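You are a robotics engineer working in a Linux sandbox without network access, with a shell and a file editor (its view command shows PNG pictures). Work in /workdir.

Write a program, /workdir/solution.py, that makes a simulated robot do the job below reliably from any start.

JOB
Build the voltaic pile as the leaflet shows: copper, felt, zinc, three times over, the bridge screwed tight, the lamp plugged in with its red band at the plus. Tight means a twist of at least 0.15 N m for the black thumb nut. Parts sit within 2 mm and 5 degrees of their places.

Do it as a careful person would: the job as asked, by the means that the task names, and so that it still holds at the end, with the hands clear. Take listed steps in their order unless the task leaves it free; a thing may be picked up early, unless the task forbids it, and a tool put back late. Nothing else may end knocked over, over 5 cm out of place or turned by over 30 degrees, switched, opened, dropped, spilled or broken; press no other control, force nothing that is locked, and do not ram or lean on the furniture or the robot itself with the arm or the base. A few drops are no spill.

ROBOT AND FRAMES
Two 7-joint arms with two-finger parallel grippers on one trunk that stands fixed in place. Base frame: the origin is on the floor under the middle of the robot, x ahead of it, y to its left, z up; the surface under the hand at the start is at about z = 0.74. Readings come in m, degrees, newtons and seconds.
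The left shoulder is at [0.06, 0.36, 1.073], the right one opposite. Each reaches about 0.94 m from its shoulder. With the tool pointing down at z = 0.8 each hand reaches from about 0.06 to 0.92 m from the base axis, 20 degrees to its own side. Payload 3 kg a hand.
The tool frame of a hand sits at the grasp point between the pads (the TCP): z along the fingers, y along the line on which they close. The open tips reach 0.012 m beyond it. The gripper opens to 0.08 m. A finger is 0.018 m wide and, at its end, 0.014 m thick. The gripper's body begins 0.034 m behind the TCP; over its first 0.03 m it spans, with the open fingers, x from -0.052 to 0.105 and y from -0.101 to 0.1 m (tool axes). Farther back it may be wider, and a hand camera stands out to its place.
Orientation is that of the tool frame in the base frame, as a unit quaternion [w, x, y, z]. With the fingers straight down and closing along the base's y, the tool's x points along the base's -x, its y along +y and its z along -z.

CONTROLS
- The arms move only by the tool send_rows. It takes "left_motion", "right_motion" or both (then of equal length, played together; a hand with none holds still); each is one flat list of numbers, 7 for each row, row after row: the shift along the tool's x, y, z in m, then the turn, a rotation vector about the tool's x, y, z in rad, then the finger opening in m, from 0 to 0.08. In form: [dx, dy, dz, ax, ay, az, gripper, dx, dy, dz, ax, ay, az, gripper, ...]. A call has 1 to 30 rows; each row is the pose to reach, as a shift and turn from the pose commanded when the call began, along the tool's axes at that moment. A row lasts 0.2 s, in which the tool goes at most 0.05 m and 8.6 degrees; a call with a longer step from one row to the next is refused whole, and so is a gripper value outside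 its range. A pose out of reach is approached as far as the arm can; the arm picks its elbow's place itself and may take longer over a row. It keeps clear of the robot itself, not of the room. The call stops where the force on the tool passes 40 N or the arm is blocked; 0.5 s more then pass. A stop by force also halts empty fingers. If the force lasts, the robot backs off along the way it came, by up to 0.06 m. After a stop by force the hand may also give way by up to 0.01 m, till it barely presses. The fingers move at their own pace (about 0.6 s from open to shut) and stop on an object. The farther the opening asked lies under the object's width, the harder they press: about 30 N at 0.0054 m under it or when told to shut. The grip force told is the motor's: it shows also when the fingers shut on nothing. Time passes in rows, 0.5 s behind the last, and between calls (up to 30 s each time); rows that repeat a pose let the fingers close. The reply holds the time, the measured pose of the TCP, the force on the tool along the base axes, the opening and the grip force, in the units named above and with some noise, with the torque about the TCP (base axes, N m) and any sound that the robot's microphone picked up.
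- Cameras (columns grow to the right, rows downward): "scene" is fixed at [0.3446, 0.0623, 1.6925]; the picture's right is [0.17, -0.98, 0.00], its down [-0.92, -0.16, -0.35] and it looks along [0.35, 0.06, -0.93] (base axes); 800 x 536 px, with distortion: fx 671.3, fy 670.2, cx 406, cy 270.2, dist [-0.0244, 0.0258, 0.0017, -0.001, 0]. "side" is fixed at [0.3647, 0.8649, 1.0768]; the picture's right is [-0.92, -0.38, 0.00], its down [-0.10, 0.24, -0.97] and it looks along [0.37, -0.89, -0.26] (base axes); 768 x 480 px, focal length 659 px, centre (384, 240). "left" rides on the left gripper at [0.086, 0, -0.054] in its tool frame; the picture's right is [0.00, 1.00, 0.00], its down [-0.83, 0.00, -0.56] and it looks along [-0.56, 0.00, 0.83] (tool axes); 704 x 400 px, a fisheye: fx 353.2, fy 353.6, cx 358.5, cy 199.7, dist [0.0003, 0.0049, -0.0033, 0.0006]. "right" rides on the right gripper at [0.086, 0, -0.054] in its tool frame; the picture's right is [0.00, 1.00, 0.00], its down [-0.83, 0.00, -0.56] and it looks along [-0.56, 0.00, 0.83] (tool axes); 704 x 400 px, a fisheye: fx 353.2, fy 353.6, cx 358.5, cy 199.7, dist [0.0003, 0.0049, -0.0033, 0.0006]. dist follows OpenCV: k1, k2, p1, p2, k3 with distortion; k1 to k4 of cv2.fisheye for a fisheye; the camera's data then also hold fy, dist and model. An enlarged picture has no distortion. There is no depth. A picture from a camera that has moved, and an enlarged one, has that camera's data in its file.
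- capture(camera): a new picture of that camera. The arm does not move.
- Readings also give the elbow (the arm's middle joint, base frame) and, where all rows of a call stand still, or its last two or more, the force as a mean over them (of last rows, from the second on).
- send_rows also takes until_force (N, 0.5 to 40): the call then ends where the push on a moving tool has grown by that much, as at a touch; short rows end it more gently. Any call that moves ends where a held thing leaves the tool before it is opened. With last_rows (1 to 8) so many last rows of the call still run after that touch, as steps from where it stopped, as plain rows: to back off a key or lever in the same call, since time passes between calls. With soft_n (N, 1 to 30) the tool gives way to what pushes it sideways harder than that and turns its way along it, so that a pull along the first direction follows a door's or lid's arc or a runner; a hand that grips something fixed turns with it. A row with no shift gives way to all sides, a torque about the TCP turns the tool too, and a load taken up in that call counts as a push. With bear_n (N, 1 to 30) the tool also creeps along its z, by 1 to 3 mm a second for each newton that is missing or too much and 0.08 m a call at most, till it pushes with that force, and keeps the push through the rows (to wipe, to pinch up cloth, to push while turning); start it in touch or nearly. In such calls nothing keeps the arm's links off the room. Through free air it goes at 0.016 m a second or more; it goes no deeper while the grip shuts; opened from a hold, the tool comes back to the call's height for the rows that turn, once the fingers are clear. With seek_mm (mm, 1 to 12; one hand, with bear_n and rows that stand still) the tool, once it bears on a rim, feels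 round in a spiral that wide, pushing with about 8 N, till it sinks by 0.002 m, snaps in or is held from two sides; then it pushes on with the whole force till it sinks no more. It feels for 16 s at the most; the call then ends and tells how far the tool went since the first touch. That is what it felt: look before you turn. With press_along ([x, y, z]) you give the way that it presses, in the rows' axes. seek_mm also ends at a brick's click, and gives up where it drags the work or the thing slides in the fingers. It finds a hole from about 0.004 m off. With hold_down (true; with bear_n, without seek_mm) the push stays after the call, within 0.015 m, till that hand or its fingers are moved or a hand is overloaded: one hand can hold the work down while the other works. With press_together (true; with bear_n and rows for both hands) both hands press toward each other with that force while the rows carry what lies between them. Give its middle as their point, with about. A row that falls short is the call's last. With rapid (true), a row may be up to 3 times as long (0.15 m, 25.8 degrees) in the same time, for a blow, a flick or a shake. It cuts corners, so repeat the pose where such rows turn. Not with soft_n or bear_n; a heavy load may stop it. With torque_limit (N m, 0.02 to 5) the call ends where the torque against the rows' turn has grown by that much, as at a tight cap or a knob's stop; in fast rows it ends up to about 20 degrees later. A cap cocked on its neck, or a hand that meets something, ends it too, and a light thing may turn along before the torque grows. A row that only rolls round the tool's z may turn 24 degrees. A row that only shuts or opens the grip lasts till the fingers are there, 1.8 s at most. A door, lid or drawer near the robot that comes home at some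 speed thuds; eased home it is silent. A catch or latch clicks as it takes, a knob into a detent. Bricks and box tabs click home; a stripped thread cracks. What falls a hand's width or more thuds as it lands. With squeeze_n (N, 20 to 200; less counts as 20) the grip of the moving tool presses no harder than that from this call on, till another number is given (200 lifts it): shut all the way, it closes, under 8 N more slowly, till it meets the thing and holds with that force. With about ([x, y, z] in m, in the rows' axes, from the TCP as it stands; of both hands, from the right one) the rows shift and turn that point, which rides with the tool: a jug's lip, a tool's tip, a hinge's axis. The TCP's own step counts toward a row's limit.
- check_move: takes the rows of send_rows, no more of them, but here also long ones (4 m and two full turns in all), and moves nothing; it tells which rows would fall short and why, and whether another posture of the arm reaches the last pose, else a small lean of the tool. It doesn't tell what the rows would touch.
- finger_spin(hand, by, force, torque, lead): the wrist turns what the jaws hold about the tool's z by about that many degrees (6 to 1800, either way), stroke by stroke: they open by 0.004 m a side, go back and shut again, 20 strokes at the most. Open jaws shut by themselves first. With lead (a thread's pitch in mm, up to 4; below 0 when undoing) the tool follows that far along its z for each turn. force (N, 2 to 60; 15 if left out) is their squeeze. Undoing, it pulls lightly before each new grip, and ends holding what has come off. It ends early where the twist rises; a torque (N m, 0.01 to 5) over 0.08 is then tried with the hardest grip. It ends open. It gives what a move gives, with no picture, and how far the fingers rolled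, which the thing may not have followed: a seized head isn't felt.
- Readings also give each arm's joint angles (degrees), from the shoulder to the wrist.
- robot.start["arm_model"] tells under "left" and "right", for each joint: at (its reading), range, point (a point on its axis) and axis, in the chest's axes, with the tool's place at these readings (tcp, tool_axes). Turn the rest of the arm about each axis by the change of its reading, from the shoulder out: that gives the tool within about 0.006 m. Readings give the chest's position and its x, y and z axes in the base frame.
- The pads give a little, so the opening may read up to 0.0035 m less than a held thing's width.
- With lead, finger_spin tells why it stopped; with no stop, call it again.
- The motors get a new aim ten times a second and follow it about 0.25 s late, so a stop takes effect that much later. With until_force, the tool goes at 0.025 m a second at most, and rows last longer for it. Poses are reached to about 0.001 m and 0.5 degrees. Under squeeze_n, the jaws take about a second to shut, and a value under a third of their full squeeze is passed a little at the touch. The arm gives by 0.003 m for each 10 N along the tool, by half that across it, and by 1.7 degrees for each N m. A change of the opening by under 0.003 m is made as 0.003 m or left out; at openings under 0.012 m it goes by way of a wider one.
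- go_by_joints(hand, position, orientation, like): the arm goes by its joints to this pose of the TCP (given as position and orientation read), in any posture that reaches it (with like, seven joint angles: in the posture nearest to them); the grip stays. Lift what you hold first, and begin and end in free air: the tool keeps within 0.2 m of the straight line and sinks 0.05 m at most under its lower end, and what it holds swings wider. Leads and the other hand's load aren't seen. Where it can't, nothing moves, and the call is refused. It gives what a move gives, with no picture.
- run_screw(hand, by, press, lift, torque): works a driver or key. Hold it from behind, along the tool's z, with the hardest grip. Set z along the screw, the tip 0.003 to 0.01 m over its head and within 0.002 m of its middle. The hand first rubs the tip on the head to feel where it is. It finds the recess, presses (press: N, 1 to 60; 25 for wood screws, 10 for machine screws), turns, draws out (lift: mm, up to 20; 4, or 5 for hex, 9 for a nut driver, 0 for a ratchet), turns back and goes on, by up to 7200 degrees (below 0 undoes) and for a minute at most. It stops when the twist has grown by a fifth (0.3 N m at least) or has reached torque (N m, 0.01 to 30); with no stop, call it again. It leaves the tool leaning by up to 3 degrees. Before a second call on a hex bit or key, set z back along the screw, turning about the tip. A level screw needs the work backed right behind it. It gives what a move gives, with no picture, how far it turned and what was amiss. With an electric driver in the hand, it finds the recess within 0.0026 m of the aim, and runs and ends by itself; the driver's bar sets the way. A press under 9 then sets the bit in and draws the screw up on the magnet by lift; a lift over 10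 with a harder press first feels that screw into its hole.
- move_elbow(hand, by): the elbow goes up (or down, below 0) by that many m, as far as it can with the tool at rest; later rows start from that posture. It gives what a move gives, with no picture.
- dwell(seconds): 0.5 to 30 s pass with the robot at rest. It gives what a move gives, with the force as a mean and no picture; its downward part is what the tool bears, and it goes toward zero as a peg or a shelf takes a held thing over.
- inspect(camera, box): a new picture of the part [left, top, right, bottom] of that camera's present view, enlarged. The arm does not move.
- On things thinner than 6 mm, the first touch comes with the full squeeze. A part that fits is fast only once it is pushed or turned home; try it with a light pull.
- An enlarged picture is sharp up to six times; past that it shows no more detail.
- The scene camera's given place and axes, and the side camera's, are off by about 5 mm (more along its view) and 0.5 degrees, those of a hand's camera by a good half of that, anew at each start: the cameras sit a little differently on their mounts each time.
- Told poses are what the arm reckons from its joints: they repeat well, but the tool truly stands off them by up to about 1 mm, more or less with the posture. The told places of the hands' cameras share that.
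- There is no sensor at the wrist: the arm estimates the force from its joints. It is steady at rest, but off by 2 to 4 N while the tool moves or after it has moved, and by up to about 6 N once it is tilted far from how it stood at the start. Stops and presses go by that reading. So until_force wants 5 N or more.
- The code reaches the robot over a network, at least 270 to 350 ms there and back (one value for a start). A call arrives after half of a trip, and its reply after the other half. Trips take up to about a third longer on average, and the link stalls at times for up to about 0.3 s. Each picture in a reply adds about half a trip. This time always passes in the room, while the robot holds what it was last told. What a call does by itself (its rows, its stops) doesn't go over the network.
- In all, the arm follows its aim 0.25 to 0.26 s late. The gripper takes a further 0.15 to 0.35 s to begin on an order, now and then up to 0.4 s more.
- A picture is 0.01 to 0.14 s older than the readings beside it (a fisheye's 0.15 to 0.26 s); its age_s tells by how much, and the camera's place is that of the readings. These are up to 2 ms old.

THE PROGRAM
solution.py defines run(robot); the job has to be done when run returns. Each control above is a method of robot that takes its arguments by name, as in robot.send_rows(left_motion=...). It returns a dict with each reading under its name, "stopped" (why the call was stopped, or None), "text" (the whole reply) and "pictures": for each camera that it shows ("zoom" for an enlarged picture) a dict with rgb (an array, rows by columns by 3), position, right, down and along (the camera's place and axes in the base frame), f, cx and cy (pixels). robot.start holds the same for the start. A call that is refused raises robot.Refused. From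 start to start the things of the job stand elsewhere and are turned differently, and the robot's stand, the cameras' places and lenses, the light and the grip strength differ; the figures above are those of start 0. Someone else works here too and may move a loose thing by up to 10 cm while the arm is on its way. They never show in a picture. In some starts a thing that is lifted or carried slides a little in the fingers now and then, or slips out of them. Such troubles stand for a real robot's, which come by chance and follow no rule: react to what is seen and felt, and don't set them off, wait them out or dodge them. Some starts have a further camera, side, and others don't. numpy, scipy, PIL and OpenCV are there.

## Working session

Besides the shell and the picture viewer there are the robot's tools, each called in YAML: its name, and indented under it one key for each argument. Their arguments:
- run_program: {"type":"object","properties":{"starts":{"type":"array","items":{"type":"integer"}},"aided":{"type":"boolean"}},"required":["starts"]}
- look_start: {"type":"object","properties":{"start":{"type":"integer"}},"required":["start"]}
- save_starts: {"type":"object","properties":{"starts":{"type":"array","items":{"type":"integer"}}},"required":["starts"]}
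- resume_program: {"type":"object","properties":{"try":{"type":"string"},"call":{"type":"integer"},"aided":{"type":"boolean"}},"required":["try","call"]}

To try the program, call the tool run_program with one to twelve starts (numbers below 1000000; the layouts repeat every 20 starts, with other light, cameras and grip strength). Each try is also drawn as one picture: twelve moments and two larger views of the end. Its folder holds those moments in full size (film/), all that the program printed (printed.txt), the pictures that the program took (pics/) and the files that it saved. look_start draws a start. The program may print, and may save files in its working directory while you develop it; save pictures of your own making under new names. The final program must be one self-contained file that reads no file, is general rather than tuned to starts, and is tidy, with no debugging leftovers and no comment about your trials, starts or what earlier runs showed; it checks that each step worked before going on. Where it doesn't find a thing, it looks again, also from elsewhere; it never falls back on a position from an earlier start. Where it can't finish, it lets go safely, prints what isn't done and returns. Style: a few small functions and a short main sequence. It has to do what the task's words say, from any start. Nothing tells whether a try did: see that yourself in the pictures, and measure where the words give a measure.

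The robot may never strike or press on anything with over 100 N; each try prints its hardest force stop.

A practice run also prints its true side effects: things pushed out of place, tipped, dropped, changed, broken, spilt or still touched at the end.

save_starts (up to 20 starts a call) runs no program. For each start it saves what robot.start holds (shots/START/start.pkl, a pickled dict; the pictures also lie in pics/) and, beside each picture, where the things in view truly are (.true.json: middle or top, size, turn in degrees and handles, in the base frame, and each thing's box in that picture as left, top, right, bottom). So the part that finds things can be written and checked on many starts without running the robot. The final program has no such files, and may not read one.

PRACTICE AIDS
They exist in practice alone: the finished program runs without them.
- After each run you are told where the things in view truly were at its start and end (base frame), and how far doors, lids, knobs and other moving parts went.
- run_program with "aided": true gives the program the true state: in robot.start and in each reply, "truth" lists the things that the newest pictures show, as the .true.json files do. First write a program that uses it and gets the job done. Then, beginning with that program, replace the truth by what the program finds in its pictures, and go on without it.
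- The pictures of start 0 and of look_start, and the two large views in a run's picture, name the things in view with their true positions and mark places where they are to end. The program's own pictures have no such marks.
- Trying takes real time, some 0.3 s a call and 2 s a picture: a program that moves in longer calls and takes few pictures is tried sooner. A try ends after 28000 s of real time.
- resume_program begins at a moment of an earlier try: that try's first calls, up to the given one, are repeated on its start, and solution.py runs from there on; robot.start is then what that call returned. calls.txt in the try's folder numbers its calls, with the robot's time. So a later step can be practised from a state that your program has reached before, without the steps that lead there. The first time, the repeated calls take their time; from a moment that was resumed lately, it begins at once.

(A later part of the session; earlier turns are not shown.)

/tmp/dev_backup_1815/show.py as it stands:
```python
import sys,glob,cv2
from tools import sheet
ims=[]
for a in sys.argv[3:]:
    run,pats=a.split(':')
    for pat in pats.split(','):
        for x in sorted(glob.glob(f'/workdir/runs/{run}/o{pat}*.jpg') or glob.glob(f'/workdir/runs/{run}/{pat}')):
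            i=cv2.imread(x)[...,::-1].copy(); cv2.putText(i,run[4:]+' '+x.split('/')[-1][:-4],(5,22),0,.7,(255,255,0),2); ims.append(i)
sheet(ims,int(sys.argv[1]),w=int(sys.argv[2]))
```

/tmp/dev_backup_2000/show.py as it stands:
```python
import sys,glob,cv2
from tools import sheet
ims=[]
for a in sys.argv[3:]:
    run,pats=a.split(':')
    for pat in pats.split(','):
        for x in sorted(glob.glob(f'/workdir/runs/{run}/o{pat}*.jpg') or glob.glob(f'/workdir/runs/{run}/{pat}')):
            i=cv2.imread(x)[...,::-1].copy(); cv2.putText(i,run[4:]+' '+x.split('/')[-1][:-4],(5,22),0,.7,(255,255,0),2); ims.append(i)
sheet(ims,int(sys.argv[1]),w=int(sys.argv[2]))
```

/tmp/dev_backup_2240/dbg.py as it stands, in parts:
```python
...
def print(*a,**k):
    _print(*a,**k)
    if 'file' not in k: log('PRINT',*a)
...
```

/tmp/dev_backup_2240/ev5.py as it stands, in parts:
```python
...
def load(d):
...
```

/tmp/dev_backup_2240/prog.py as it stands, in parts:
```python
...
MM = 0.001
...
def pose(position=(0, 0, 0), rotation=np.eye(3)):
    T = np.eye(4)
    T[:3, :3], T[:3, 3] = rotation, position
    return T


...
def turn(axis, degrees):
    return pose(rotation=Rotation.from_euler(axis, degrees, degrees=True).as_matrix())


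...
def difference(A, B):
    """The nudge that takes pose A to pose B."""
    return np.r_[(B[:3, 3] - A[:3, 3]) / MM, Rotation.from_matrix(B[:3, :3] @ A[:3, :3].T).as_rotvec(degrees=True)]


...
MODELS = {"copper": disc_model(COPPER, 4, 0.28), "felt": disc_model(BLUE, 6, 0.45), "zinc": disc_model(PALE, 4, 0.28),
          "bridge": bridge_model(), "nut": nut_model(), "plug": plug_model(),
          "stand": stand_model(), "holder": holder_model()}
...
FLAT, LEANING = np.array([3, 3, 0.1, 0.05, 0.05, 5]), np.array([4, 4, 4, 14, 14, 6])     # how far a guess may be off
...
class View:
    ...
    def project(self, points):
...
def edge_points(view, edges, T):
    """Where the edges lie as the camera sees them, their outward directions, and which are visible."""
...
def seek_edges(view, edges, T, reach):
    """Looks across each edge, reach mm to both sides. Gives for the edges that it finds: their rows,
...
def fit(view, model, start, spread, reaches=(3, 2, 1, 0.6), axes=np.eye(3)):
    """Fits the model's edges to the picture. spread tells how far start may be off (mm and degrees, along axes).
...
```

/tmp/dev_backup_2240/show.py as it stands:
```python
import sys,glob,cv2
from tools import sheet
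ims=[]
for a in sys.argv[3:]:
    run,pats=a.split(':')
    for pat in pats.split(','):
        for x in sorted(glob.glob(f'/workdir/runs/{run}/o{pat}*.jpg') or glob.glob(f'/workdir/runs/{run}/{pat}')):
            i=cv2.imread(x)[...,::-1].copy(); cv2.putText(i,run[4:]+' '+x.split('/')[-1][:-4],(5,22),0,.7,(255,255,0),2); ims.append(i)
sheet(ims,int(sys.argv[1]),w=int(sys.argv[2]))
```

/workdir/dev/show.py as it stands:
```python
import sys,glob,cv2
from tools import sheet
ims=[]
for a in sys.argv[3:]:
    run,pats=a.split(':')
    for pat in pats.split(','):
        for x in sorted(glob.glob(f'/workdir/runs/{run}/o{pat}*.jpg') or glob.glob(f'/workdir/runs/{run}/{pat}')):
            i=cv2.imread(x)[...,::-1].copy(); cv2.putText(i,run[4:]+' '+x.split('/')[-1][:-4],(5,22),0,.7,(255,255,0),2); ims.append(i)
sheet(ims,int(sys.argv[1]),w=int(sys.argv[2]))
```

View /workdir/v/a.png

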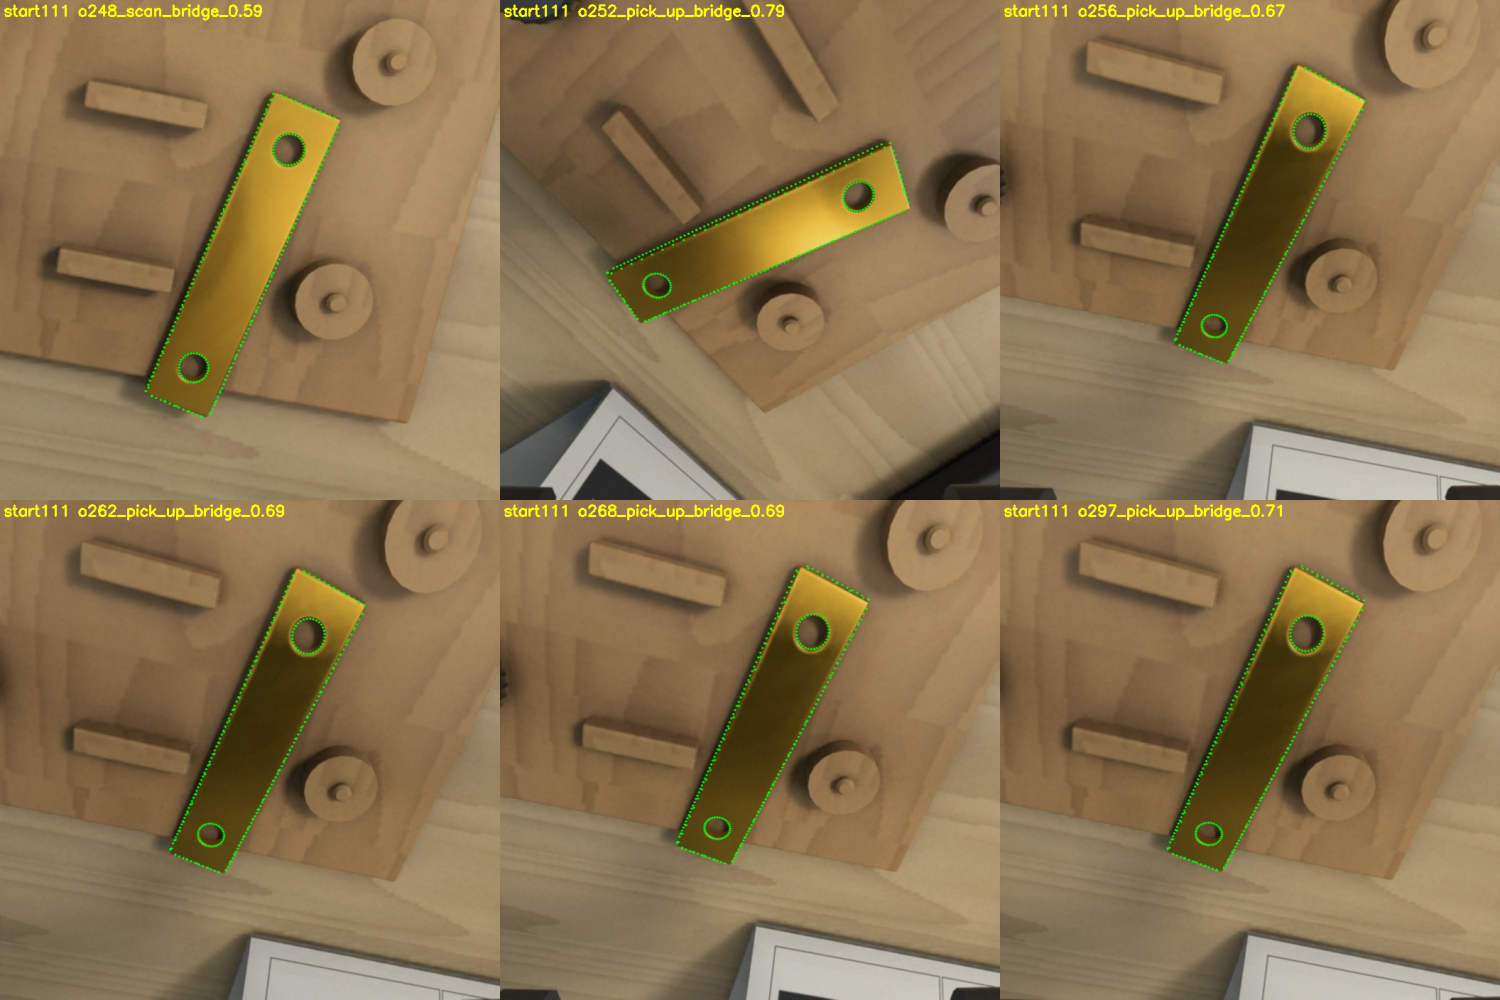

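```bash
cd /workdir/dev; cat ev5.py | head -60; grep -h "fit is_seated bridge" ../runs/04[0-2]*/log.txt | cut -c1-150; grep -h "fit check_load bridge" ../runs/04[0-2]*/log.txt | cut -c1-150 | awk 'NR%2==1'
```

```text
# offline detection on the pictures of whole runs (survey and pick views)
import sys,time,collections,os,re
from tools import *
import prog as P
from prog import np
np.set_printoptions(suppress=True,precision=2,linewidth=200)
KN={'copper':'copper disc','felt':'felt disc','zinc':'zinc disc','bridge':'brass bridge','nut':'black thumb nut','plug':'lamp plug'}
class Fake:
    def __init__(s,ps,wood,sign): s.ps=iter(ps); s.fix=np.eye(4); s.base=np.eye(4); s.sign=sign; s.wood=wood; s.reply=None
    def watch(s,*a): pass
    def note(s,*a): pass
    def look(s,*a): return P.View(next(s.ps),s.base,s.fix,s.wood)
def load(d):
    L=open(d+'/log.txt').read()
    fs=sorted([f for f in glob.glob(d+'/pics/*.png') if not f.split('/')[-1].startswith('000')],key=lambda f:int(f.split('/')[-1].split('_')[0]))
    cs=[int(l.split()[0]) for l in open(d+'/calls.txt') if l.split()[-1] in('capture','inspect')]
    if len(fs)!=len(cs): print('COUNT',d,len(fs),len(cs))
    ps=dict(zip(cs,fs))
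    def get(n):
        p=json.load(open(ps[n][:-4]+'.json')); p['rgb']=cv2.imread(ps[n])[...,::-1]; return p
    f=d+'/cal2.pkl'
    if os.path.exists(f): c=pickle.load(open(f,'rb'))
    else:
        c={}
        for (n,xyz,yaw),side in zip(re.findall(r'\[(\d+) \d+s\]\s+fit find_stand stand \[(.*?)\] y(\S+)',L),('left','right')):
            wood=P.View(get(min(k for k in ps if side in ps[k].split('/')[-1]))).wood
            a=Fake([get(k) for k in sorted(ps) if k>int(n)][:5] if 0 else [get(k) for k in [k for k in sorted(ps) if k>int(n)][:5]],wood,1)
            P.calibrate(a,P.pose(np.array(xyz.split(),float)/1e3)@P.turn('z',float(yaw))); c[side]=(a.base,a.fix,wood)
        pickle.dump(c,open(f,'wb'))
    mv=[(int(n),'left' if s=='L' else 'right') for n,s in re.findall(r'\[(\d+) \d+s\] ([LR]) ',L)]
    def view(n): return P.View(get(n),*c[[s for k,s in mv if k<n][-1]])
    return L,ps,view
if __name__=='__main__':
  kinds=sys.argv[2:] or KN; good=collections.defaultdict(list);bad=collections.defaultdict(list);tm=collections.Counter()
  for d in sorted(sum([glob.glob(f'../runs/{r}*') for r in sys.argv[1].split(',')],[])):
    i=int(d.split('start')[1]); TT=truth(i); L,ps,view=load(d); done=set()
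    for n,who,k,xyz in re.findall(r'\[(\d+) \d+s\]\s+fit (scan|pick_up) (\w+) \[(.*?)\]',L):
        n=int(n); c0=np.array(xyz.split(),float)/1e3
        if k not in kinds or n>400: continue
        tr=[t for t in TT if t['name']==KN[k]]; t=min(tr,key=lambda t:np.hypot(*(t['centre']-c0)[:2])); near=np.hypot(*(t['centre']-c0)[:2])<.04
        if who=='pick_up' and not near: continue
        v=view(n); t0=time.time(); D=P.detect(v,P.MODELS[k],c0,40,[P.pose(c0)] if k in('copper','felt','zinc','nut') else []); tm[k]+=time.time()-t0
        if not D:
            if near: print('MISS',i,n,who,k)
            continue
        T,q=D[0]; e=(P.MODELS[k].centre(T)-t['centre'])*1e3
        if near and np.linalg.norm(e[:2])<5 and abs(e[2])<2.5: good[k,who].append(q)
        elif near: print('OFF',i,n,who,k,'q%.2f'%q,e,'tilt%.0f'%P.angle(abs(T[2,:3]).max()*P.X+np.sqrt(1-min(1,abs(T[2,:3]).max()**2))*P.Y,P.X))
        else: bad[k,who].append(round(q,2))
  for k in sorted(good): print(k,len(good[k]),np.percentile(good[k],[0,5,20,50,100]),'t',round(tm[k[0]],1),'bad',np.array(sorted(bad[k])[::-1][:5]))
[256 565s]   fit is_seated bridge [675.3 110.1 805.1] y117.3 t0.1 q0.85 p0.50 d [-0.2  1.2 -1.5  0.1  0.1  0.2]
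[264 577s]   fit is_seated bridge [545.7 153.5 806.3] y-29.0 t0.4 q0.85 p0.87 d [ 0.7  0.6 -0.2 -0.2 -0.3 -0. ]
[278 596s]   fit is_seated bridge [675.1  13.2 805. ] y-105.8 t0.5 q0.89 p0.99 d [-0.   1.2 -1.5 -0.5  0.1 -0.2]
[256 538s]   fit is_seated bridge [609.4 207.7 805.4] y-3.1 t0.4 q0.84 p1.00 d [ 1.1 -0.6 -1.   0.1  0.5  0.1]
[261 562s]   fit is_seated bridge [574.3  90.5 805.8] y160.9 t0.5 q0.85 p1.00 d [-1.2  0.4 -0.6 -0.3 -0.4  0.1]
[285 630s]   fit is_seated bridge [623.9 -14.2 805.4] y6.4 t0.5 q0.83 p1.00 d [ 1.5  1.  -1.  -0.4  0.3  0.2]
[256 567s]   fit is_seated bridge [650.7  62.1 805.2] y71.3 t0.5 q0.82 p1.00 d [ 0.3  1.5 -1.3 -0.5  0.2  0.4]
[269 584s]   fit is_seated bridge [573.9  -7.2 804.2] y-20.3 t1.4 q0.78 p0.86 d [-2.2  0.6 -2.3  0.2  1.4 -0.6]
[256 550s]   fit is_seated bridge [608.3  67.3 804.6] y59.5 t1.1 q0.82 p0.98 d [ 0.4  0.3 -1.9  0.9 -0.5  0.3]
[279 610s]   fit is_seated bridge [697.9 -65.1 805.1] y46.0 t0.5 q0.76 p1.00 d [ 1.   1.3 -1.4 -0.4  0.3 -0. ]
[266 569s]   fit is_seated bridge [617.6 114.9 804.2] y-16.0 t0.2 q0.86 p0.98 d [-1.9  0.9 -2.3 -0.   0.2  0.2]
[266 559s]   fit is_seated bridge [758.7 135.2 805.3] y143.4 t1.0 q0.86 p0.99 d [ 0.5 -0.6 -1.3  0.6  0.9 -0.1]
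[300 658s]   fit is_seated bridge [707.6 136.7 808.4] y138.0 t2.7 q0.80 p1.00 d [ 0.8  0.1  1.9 -2.1 -1.6 -0.1]
[268 598s]   fit is_seated bridge [616.  110.8 805.7] y5.3 t0.8 q0.85 p1.00 d [ 1.4 -0.2 -0.8  0.1  0.8  0. ]
[314 692s]   fit is_seated bridge [671.4   2.7 805.1] y-168.8 t0.7 q0.92 p0.99 d [ 0.1  0.6 -1.4  0.1 -0.8 -0.2]
[249 533s]   fit is_seated bridge [672.4  25.2 805.6] y-163.4 t0.4 q0.86 p0.99 d [ 0.7  0.5 -0.9 -0.1  0.2  0.2]
[302 726s]   fit is_seated bridge [618.7  40.3 805.2] y-156.3 t0.8 q0.87 p0.99 d [ 1.4 -0.1 -1.3 -0.1  0.7  0. ]
[255 551s]   fit is_seated bridge [632.2 147.3 805.9] y-179.1 t1.2 q0.85 p0.99 d [ 0.5  0.3 -0.6  0.   1.2 -0.1]
[258 578s]   fit is_seated bridge [652.8  31.6 805.3] y-172.1 t1.2 q0.81 p0.99 d [ 0.9 -0.1 -1.2 -0.1  1.1 -0.1]
[260 560s]   fit is_seated bridge [590.9  56.3 805.4] y-169.0 t1.1 q0.88 p0.99 d [ 0.6 -0.1 -1.  -0.2  1.  -0.3]
[249 553s]   fit check_load bridge [675.  109.2 857.3] y116.9 t0.4 q0.87 p1.00 d [-0.3 -0.1 -1.1 -0.2 -0.2 -0.3]
[257 565s]   fit check_load bridge [543.8 151.8 858. ] y151.3 t0.3 q0.95 p0.85 d [ 0.6 -0.8  0.  -0.  -0.  -0.1]
[271 584s]   fit check_load bridge [673.7  12.7 857.8] y74.8 t0.2 q0.89 p0.99 d [ 0.6 -0.8 -0.6  0.1  0.  -0.1]
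[249 526s]   fit check_load bridge [608.4 207.6 858.3] y-3.1 t0.1 q0.96 p1.00 d [ 0.8 -0.1 -0.6 -0.1 -0.2 -0. ]
[254 550s]   fit check_load bridge [574.4  89.9 856.8] y161.0 t0.3 q0.88 p0.98 d [-0.7  1.3 -0.1 -0.1 -0.1 -0. ]
[278 618s]   fit check_load bridge [626.9 -14.9 858. ] y5.9 t0.3 q0.96 p0.99 d [ 1.1 -0.2 -0.8  0.1 -0.3  0.1]
[249 555s]   fit check_load bridge [650.2  60.5 856.3] y70.8 t0.4 q0.92 p0.99 d [ 0.9  1.1 -0.8  0.3 -0.1  0.2]
[261 568s]   fit check_load bridge [574.3  -6.7 857. ] y159.7 t0.8 q0.77 p0.99 d [-1.6 -0.3 -0.5 -0.1 -0.4 -0. ]
[249 538s]   fit check_load bridge [608.8  67.2 856.7] y58.9 t0.4 q0.93 p0.99 d [ 0.7  0.4 -0.5  0.2  0.  -0. ]
[272 598s]   fit check_load bridge [696.9 -66.1 858.2] y45.7 t0.6 q0.93 p1.00 d [ 0.9 -0.9 -0.7  0.1 -0.1 -0. ]
[259 556s]   fit check_load bridge [621.6 114.4 859.5] y163.5 t0.3 q0.89 p0.99 d [ 2.  -0.8 -0.2  0.  -0.1  0.1]
[243 510s]   fit check_load bridge [759.5 133.7 858.6] y-36.2 t0.2 q0.94 p0.10 d [ 1.4 -1.5 -0.6  0.   0.2  0.3]
[259 546s]   fit check_load bridge [759.3 134.5 857.2] y-36.5 t0.2 q0.78 p1.00 d [ 1.2 -1.6 -1.5  0.2  0.1 -0.1]
[277 605s]   fit check_load bridge [469.4  31.7 789.4] y90.0 t0.2 q0.92 p0.99 d [-0.1  1.5 -0.4  0.1  0.  -0.1]
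[292 643s]   fit check_load bridge [708.4 134.1 857. ] y137.9 t0.6 q0.82 p1.00 d [ 1.7 -2.  -1.6  0.4  0.4 -0.1]
[261 586s]   fit check_load bridge [615.2 111.3 856.7] y4.8 t0.2 q0.96 p1.00 d [ 0.8 -0.5 -0.8  0.  -0.2 -0.1]
[307 680s]   fit check_load bridge [672.6   2.8 860.4] y-169.1 t1.1 q0.87 p0.95 d [-0.3 -1.   1.  -0.2  1.1 -0.4]
[242 521s]   fit check_load bridge [674.   24.6 858.5] y16.3 t0.1 q0.86 p0.99 d [ 1.  -0.7 -0.3 -0.   0.3  0.2]
[295 713s]   fit check_load bridge [616.   40.2 856.8] y24.2 t0.1 q0.94 p0.99 d [ 0.4  0.7 -0.4  0.1 -0.1 -0.1]
[248 538s]   fit check_load bridge [631.8 146.6 858. ] y1.2 t0.3 q0.94 p0.99 d [ 0.8 -0.2 -0.2 -0.  -0.1 -0. ]
[251 565s]   fit check_load bridge [653.8  32.3 857.6] y7.9 t0.2 q0.93 p1.00 d [ 0.6  0.3 -0.4 -0.1  0.1  0.1]
[253 547s]   fit check_load bridge [593.1  56.2 857.8] y11.2 t0.1 q0.91 p0.99 d [ 1.1  0.5 -0.9 -0.1  0.1 -0.1]
```

```bash
cd /workdir/dev; cat > e10.py <<'EOF'
import sys,re,glob,collections
from ev5 import *
from prog import *
def groups(rows):
    p=rows[:,:3]/MM; g=np.full(len(rows),'',object)
    hole=np.hypot(abs(p[:,0])-37,p[:,1])<5.5
    top=(abs(p[:,2]-3.8)<.01)
    end=abs(rows[:,4])>.9
    for i in range(len(rows)):
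        if hole[i]:
            o=(p[i,0]-37*np.sign(p[i,0]))*np.sign(p[i,0]); g[i]='hole_out' if o>3 else 'hole_in' if o<-3 else 'hole_side'
        else: g[i]=('top_' if top[i] else 'outl_hi_' if p[i,2]>2 else 'outl_lo_')+('end' if end[i] else 'side')
    return g
R=collections.defaultdict(list); Zs=collections.defaultdict(list)
M=MODELS['bridge']
for d in sorted(glob.glob('../runs/04[0-2]*')):
    L,ps,view=load(d)
    for n,who,xyz,yaw in re.findall(r'\[(\d+) \d+s\]\s+fit (is_seated|pick_up|scan) bridge \[(.*?)\] y(\S+)',L):
        c=np.array(xyz.split(),float)/1e3
        if who!='is_seated' and (abs(c[2]-.7565)>.001): continue
        v=view(int(n)); z=.8065 if who=='is_seated' else .7565
        T0=pose(c)@turn('z',float(yaw)); ray=c-v.pose[:3,3]; T0[:3,3]+=ray/ray[2]*(z-c[2])
        T,q=fit(v,M,T0,FLAT); U,q2=fit(v,M,T,LEANING)
        Zs[who].append((difference(T,U)[2],np.linalg.norm(ray)/MM,q,q2))
        rows,pix,nor,sc,_=seek_edges(v,M.edges,T,.8)
        miss=np.sum((pix-v.project(edge_points(v,rows,T)[0]))*nor,1)/sc
        # sign: outward from the part's middle or the hole's
        pts=edge_points(v,rows,T); out=(pts[1]@T[:3,:3]); p=rows[:,:3]/MM; g=groups(rows)
        rad=np.where(np.array(['hole' in x for x in g])[:,None],p-np.column_stack([37*np.sign(p[:,0]),0*p[:,0],p[:,2]]),np.where(np.array(['end' in x for x in g])[:,None],p*[1,0,0],p*[0,1,0]))
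        miss*=np.sign(np.sum(out*rad,1))
        for k in set(g): R[who,k].append(np.median(miss[g==k]))
for k in sorted(R): print(k,len(R[k]),np.percentile(R[k],[20,50,80]))
for k in Zs: print(k,np.median(Zs[k],0),np.std(Zs[k],0))
EOF
OMP_NUM_THREADS=1 python3 e10.py
```

```text
('is_seated', 'hole_in') 20 [-0.03  0.18  0.46]
('is_seated', 'hole_out') 20 [-0.15  0.01  0.24]
('is_seated', 'hole_side') 20 [-0.26 -0.02  0.09]
('is_seated', 'outl_hi_end') 18 [-0.44 -0.07  0.26]
('is_seated', 'outl_hi_side') 20 [-0.18 -0.13 -0.1 ]
('is_seated', 'outl_lo_end') 18 [-0.07 -0.02  0.01]
('is_seated', 'outl_lo_side') 18 [-0.16 -0.04  0.09]
('is_seated', 'top_end') 19 [-0.17 -0.04  0.1 ]
('is_seated', 'top_side') 20 [-0.05  0.03  0.06]
('pick_up', 'hole_in') 25 [0.05 0.11 0.16]
('pick_up', 'hole_out') 25 [-0.18 -0.13 -0.09]
('pick_up', 'hole_side') 25 [-0.03 -0.01  0.02]
('pick_up', 'outl_hi_end') 25 [-0.22 -0.17 -0.08]
('pick_up', 'outl_hi_side') 25 [-0.09 -0.07 -0.05]
('pick_up', 'outl_lo_end') 24 [-0.15 -0.11 -0.1 ]
('pick_up', 'outl_lo_side') 24 [-0.14 -0.13 -0.1 ]
('pick_up', 'top_end') 25 [-0.27 -0.23 -0.16]
('pick_up', 'top_side') 25 [0.08 0.09 0.11]
('scan', 'hole_in') 16 [0.24 0.29 0.33]
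('scan', 'hole_out') 16 [0.02 0.05 0.09]
('scan', 'hole_side') 16 [0.08 0.14 0.16]
('scan', 'outl_hi_end') 16 [-0.49 -0.41 -0.03]
('scan', 'outl_hi_side') 16 [-0.2  -0.17 -0.15]
('scan', 'outl_lo_end') 5 [-0.36 -0.3  -0.24]
('scan', 'outl_lo_side') 15 [-0.11 -0.09 -0.08]
('scan', 'top_end') 16 [-0.34 -0.2  -0.18]
('scan', 'top_side') 16 [-0.18 -0.18 -0.17]
pick_up [ -0.61 149.51   0.91   0.94] [0.24 8.24 0.03 0.02]
is_seated [ -1.27 148.14   0.76   0.85] [0.87 9.67 0.08 0.03]
scan [ -2.11 287.1    0.8    0.89] [ 3.53 11.36  0.04  0.08]
```

```bash
cd /workdir; grep -h "fit scan" runs/04[0-2]*/log.txt | awk '{for(i=1;i<=NF;i++) if($i ~ /^q[0-9]/){q=substr($i,2)}; k=$5; print k,q}' | sort | awk '{a[$1]=a[$1]" "$2} END{for(k in a) print k, substr(a[k],1,200)}'; for d in runs/04[0-2]*; do grep -H "fit scan" $d/log.txt | grep -v " t0\.[0-9] \| t90\.[0-9] " | grep -v q0.00 | cut -c6-110; done; python3 dev/show.py 3 500 042_start111:284,272
```

```text
zinc  0.00 0.00 0.00 0.00 0.00 0.00 0.00 0.00 0.00 0.00 0.00 0.00 0.00 0.00 0.00 0.00 0.25 0.27 0.29 0.29 0.32 0.32 0.33 0.34 0.46 0.61 0.68 0.68 0.69 0.75 0.75 0.76 0.77 0.80 0.82 0.82 0.85 0.87 0.87 0.88
nut  0.00 0.00 0.00 0.00 0.00 0.00 0.00 0.00 0.00 0.00 0.00 0.00 0.00 0.00 0.00 0.00 0.00 0.00 0.00 0.00 0.00 0.00 0.00 0.00 0.00 0.00 0.00 0.00 0.00 0.26 0.27 0.27 0.27 0.27 0.29 0.29 0.29 0.29 0.29 0.32
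felt  0.00 0.40 0.69 0.81 0.83 0.83 0.85 0.85 0.86 0.88 0.89 0.89 0.90 0.90 0.90 0.90 0.91 0.91 0.91 0.92 0.92 0.92 0.92 0.92 0.92 0.93 0.93 0.93 0.93 0.93 0.93 0.93 0.93 0.93 0.93 0.94 0.94 0.94 0.94 0.94
copper  0.00 0.00 0.00 0.50 0.60 0.70 0.72 0.73 0.74 0.76 0.76 0.79 0.85 0.85 0.87 0.88 0.89 0.89 0.90 0.90 0.90 0.91 0.91 0.91 0.92 0.92 0.92 0.92 0.92 0.92 0.92 0.92 0.92 0.92 0.92 0.93 0.93 0.93 0.93 0.93
bridge  0.59 0.62 0.68 0.70 0.70 0.71 0.72 0.73 0.73 0.73 0.73 0.73 0.75 0.76 0.76 0.77 0.78 0.78 0.78 0.79 0.79 0.81 0.82 0.86 0.87 0.87
plug  0.00 0.00 0.00 0.00 0.00 0.00 0.00 0.00 0.26 0.29 0.34 0.38 0.43 0.55 0.64 0.65 0.66 0.69 0.69 0.69 0.70 0.70 0.70 0.70 0.71 0.71 0.74 0.74 0.76 0.80 0.81 0.84 0.85 0.86 0.86 0.86 0.87 0.88 0.91 0.93
040_start100/log.txt:[48 85s]   fit scan bridge [ 787.7 -139.5  749.4] y0.0 t3.9 q0.75 p1.00 d [ 0.8  0.4
040_start101/log.txt:[67 140s]   fit scan nut [507.1 228.9 772.5] y150.9 t86.0 q0.37 p1.00 d [ 0.1  0.7 1
040_start102/log.txt:[39 68s]   fit scan bridge [ 736.  -289.   752.9] y-0.4 t7.2 q0.68 p1.00 d [ 0.3 -0.
040_start104/log.txt:[65 140s]   fit scan nut [639.1 249.7 772.1] y84.8 t80.1 q0.52 p1.00 d [-4.2 -0.  11
040_start117/log.txt:[47 83s]   fit scan plug [ 516.6 -247.5  754.1] y-108.1 t86.7 q0.69 p0.92 d [ 0.  -0
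040_start117/log.txt:[60 122s]   fit scan nut [522.8  37.3 771.1] y69.8 t84.6 q0.49 p1.00 d [ 11.3 -10.3 
040_start118/log.txt:[125 272s]   fit scan nut [549.6  24.1 772.5] y-173.0 t81.5 q0.36 p1.00 d [ 0.1  0.1
041_start103/log.txt:[52 99s]   fit scan nut [639.2 -15.6 772.7] y-104.8 t122.0 q0.52 p1.00 d [ 1.  -0.3 
041_start103/log.txt:[53 99s]   fit scan nut [607.8  -4.9 772.9] y-100.9 t121.7 q0.51 p1.00 d [ -5.  -11.
041_start103/log.txt:[56 113s]   fit scan nut [668.5 -19.3 772. ] y-19.8 t79.3 q0.45 p1.00 d [-0.7  2.1 1
041_start105/log.txt:[57 106s]   fit scan nut [511.9 -34.2 771.7] y-112.2 t110.6 q0.43 p1.00 d [ 2.1 -0.3
041_start105/log.txt:[63 118s]   fit scan nut [592.7  34.1 772.3] y68.3 t79.9 q0.46 p0.89 d [ 0.8 -0.8 11
041_start105/log.txt:[71 149s]   fit scan felt [611.7 239.1 757.3] y0.6 t36.2 q0.40 p0.57 d [-1.8  0.3  0
041_start106/log.txt:[46 81s]   fit scan felt [ 758.4 -121.1  754.9] y-1.3 t1.6 q0.81 p0.99 d [ 0.6  0.4 
041_start106/log.txt:[50 89s]   fit scan nut [591.9 -22.3 770.6] y16.8 t120.7 q0.56 p0.71 d [-1.  -2.8  5
041_start107/log.txt:[41 70s]   fit scan bridge [ 794.1 -298.4  749.3] y-4.3 t3.7 q0.76 p1.00 d [ 0.7  0.
041_start107/log.txt:[52 110s]   fit scan nut [ 697.2 -122.9  771.2] y-143.2 t117.7 q0.53 p1.00 d [-7.4 -
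041_start107/log.txt:[53 110s]   fit scan nut [643.  -70.5 771.1] y-127.4 t117.8 q0.52 p1.00 d [-0.8  1.6
041_start107/log.txt:[54 110s]   fit scan nut [ 677.1 -103.4  771.5] y177.2 t117.6 q0.37 p1.00 d [ 13.2 -
041_start107/log.txt:[240 526s]   fit scan zinc [719.5 202.2 751.2] y1.4 t14.1 q0.75 p0.98 d [ 0.2  0.1 -
041_start108/log.txt:[68 143s]   fit scan nut [632.1 179.4 771.3] y-105.6 t86.4 q0.50 p1.00 d [  2.3   2.
041_start108/log.txt:[72 155s]   fit scan zinc [614.6 388.9 758.4] y-1.8 t23.3 q0.46 p0.64 d [-1.7  0.1  
041_start110/log.txt:[48 74s]   fit scan plug [615.2 -85.7 756.2] y77.3 t93.3 q0.64 p0.90 d [ 0.4 -0.4  0
041_start119/log.txt:[43 77s]   fit scan plug [ 495.8 -216.2  752.9] y153.3 t74.8 q0.66 p0.86 d [  2.8  -
041_start119/log.txt:[51 96s]   fit scan plug [ 509.  -208.4  763.5] y175.5 t85.9 q0.38 p0.99 d [ 0.3  2.
041_start119/log.txt:[84 188s]   fit scan plug [ 496.2 -216.5  753.1] y153.2 t74.2 q0.55 p0.82 d [-0.3  0
042_start111/log.txt:[248 541s]   fit scan bridge [ 701.5 -202.7  744.7] y168.4 t6.5 q0.59 p1.00 d [ 0.1 
042_start111/log.txt:[271 591s]   fit scan bridge [ 701.3 -203.3  744.8] y168.8 t6.1 q0.72 p1.00 d [ 0.3 
042_start111/log.txt:[283 620s]   fit scan bridge [ 701.5 -203.4  744.9] y168.4 t3.0 q0.73 p1.00 d [ 0.  
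042_start111/log.txt:[284 620s]   fit scan nut [ 802.8 -108.9  759.1] y7.5 t63.3 q0.64 p1.00 d [ 3.3  3.8
042_start112/log.txt:[54 114s]   fit scan nut [647.5 -28.3 772.3] y-73.4 t82.3 q0.36 p0.77 d [-2.7 -0.3  
042_start113/log.txt:[85 191s]   fit scan nut [ 291.2 -272.5  763.5] y-173.3 t77.2 q0.46 p0.97 d [ 5.3  3
042_start113/log.txt:[86 191s]   fit scan nut [ 291.4 -265.1  764.6] y-175.8 t77.3 q0.29 p0.76 d [  27.2 
042_start113/log.txt:[95 231s]   fit scan nut [ 290.2 -220.6  756.7] y-175.2 t75.2 q0.52 p1.00 d [ 6.6  5
042_start113/log.txt:[99 255s]   fit scan nut [609.4 -33.3 770.5] y113.0 t82.6 q0.39 p0.83 d [ 0.8 -2.4 1
042_start115/log.txt:[54 115s]   fit scan nut [651.7 -14.1 776.3] y-81.8 t86.7 q0.51 p1.00 d [-12.6  -1.7
042_start116/log.txt:[45 76s]   fit scan plug [ 494.1 -216.5  749.6] y149.1 t68.7 q0.65 p0.86 d [-0.  -0.
042_start116/log.txt:[58 124s]   fit scan nut [586.4  11.3 772.4] y-78.8 t80.9 q0.52 p1.00 d [-3.4 -0.6  
042_start116/log.txt:[59 124s]   fit scan nut [539.1   1.8 772.5] y-78.2 t80.9 q0.52 p1.00 d [-11.9  -0.7
042_start116/log.txt:[323 1025s]   fit scan plug [ 493.8 -216.5  750.3] y149.0 t68.9 q0.70 p0.92 d [ 0.  
042_start116/log.txt:[336 1052s]   fit scan plug [ 493.7 -216.4  750. ] y149.0 t68.9 q0.70 p0.92 d [  2.1
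042_start116/log.txt:[349 1081s]   fit scan plug [ 493.9 -216.3  749.9] y149.0 t69.0 q0.70 p0.92 d [  1.5
042_start116/log.txt:[362 1108s]   fit scan plug [ 493.8 -216.4  750. ] y149.1 t69.0 q0.71 p0.92 d [  2.4
042_start116/log.txt:[375 1136s]   fit scan plug [ 493.6 -216.3  750.3] y149.0 t68.9 q0.70 p0.92 d [  2. 
042_start116/log.txt:[388 1164s]   fit scan plug [ 493.8 -216.4  749.9] y149.0 t69.0 q0.69 p0.93 d [  1.5
042_start116/log.txt:[401 1191s]   fit scan plug [ 493.7 -216.3  750.4] y149.0 t69.0 q0.71 p0.93 d [  5.2
042_start116/log.txt:[413 1217s]   fit scan plug [ 493.9 -216.3  750.2] y149.0 t69.0 q0.69 p0.93 d [  1.9
```

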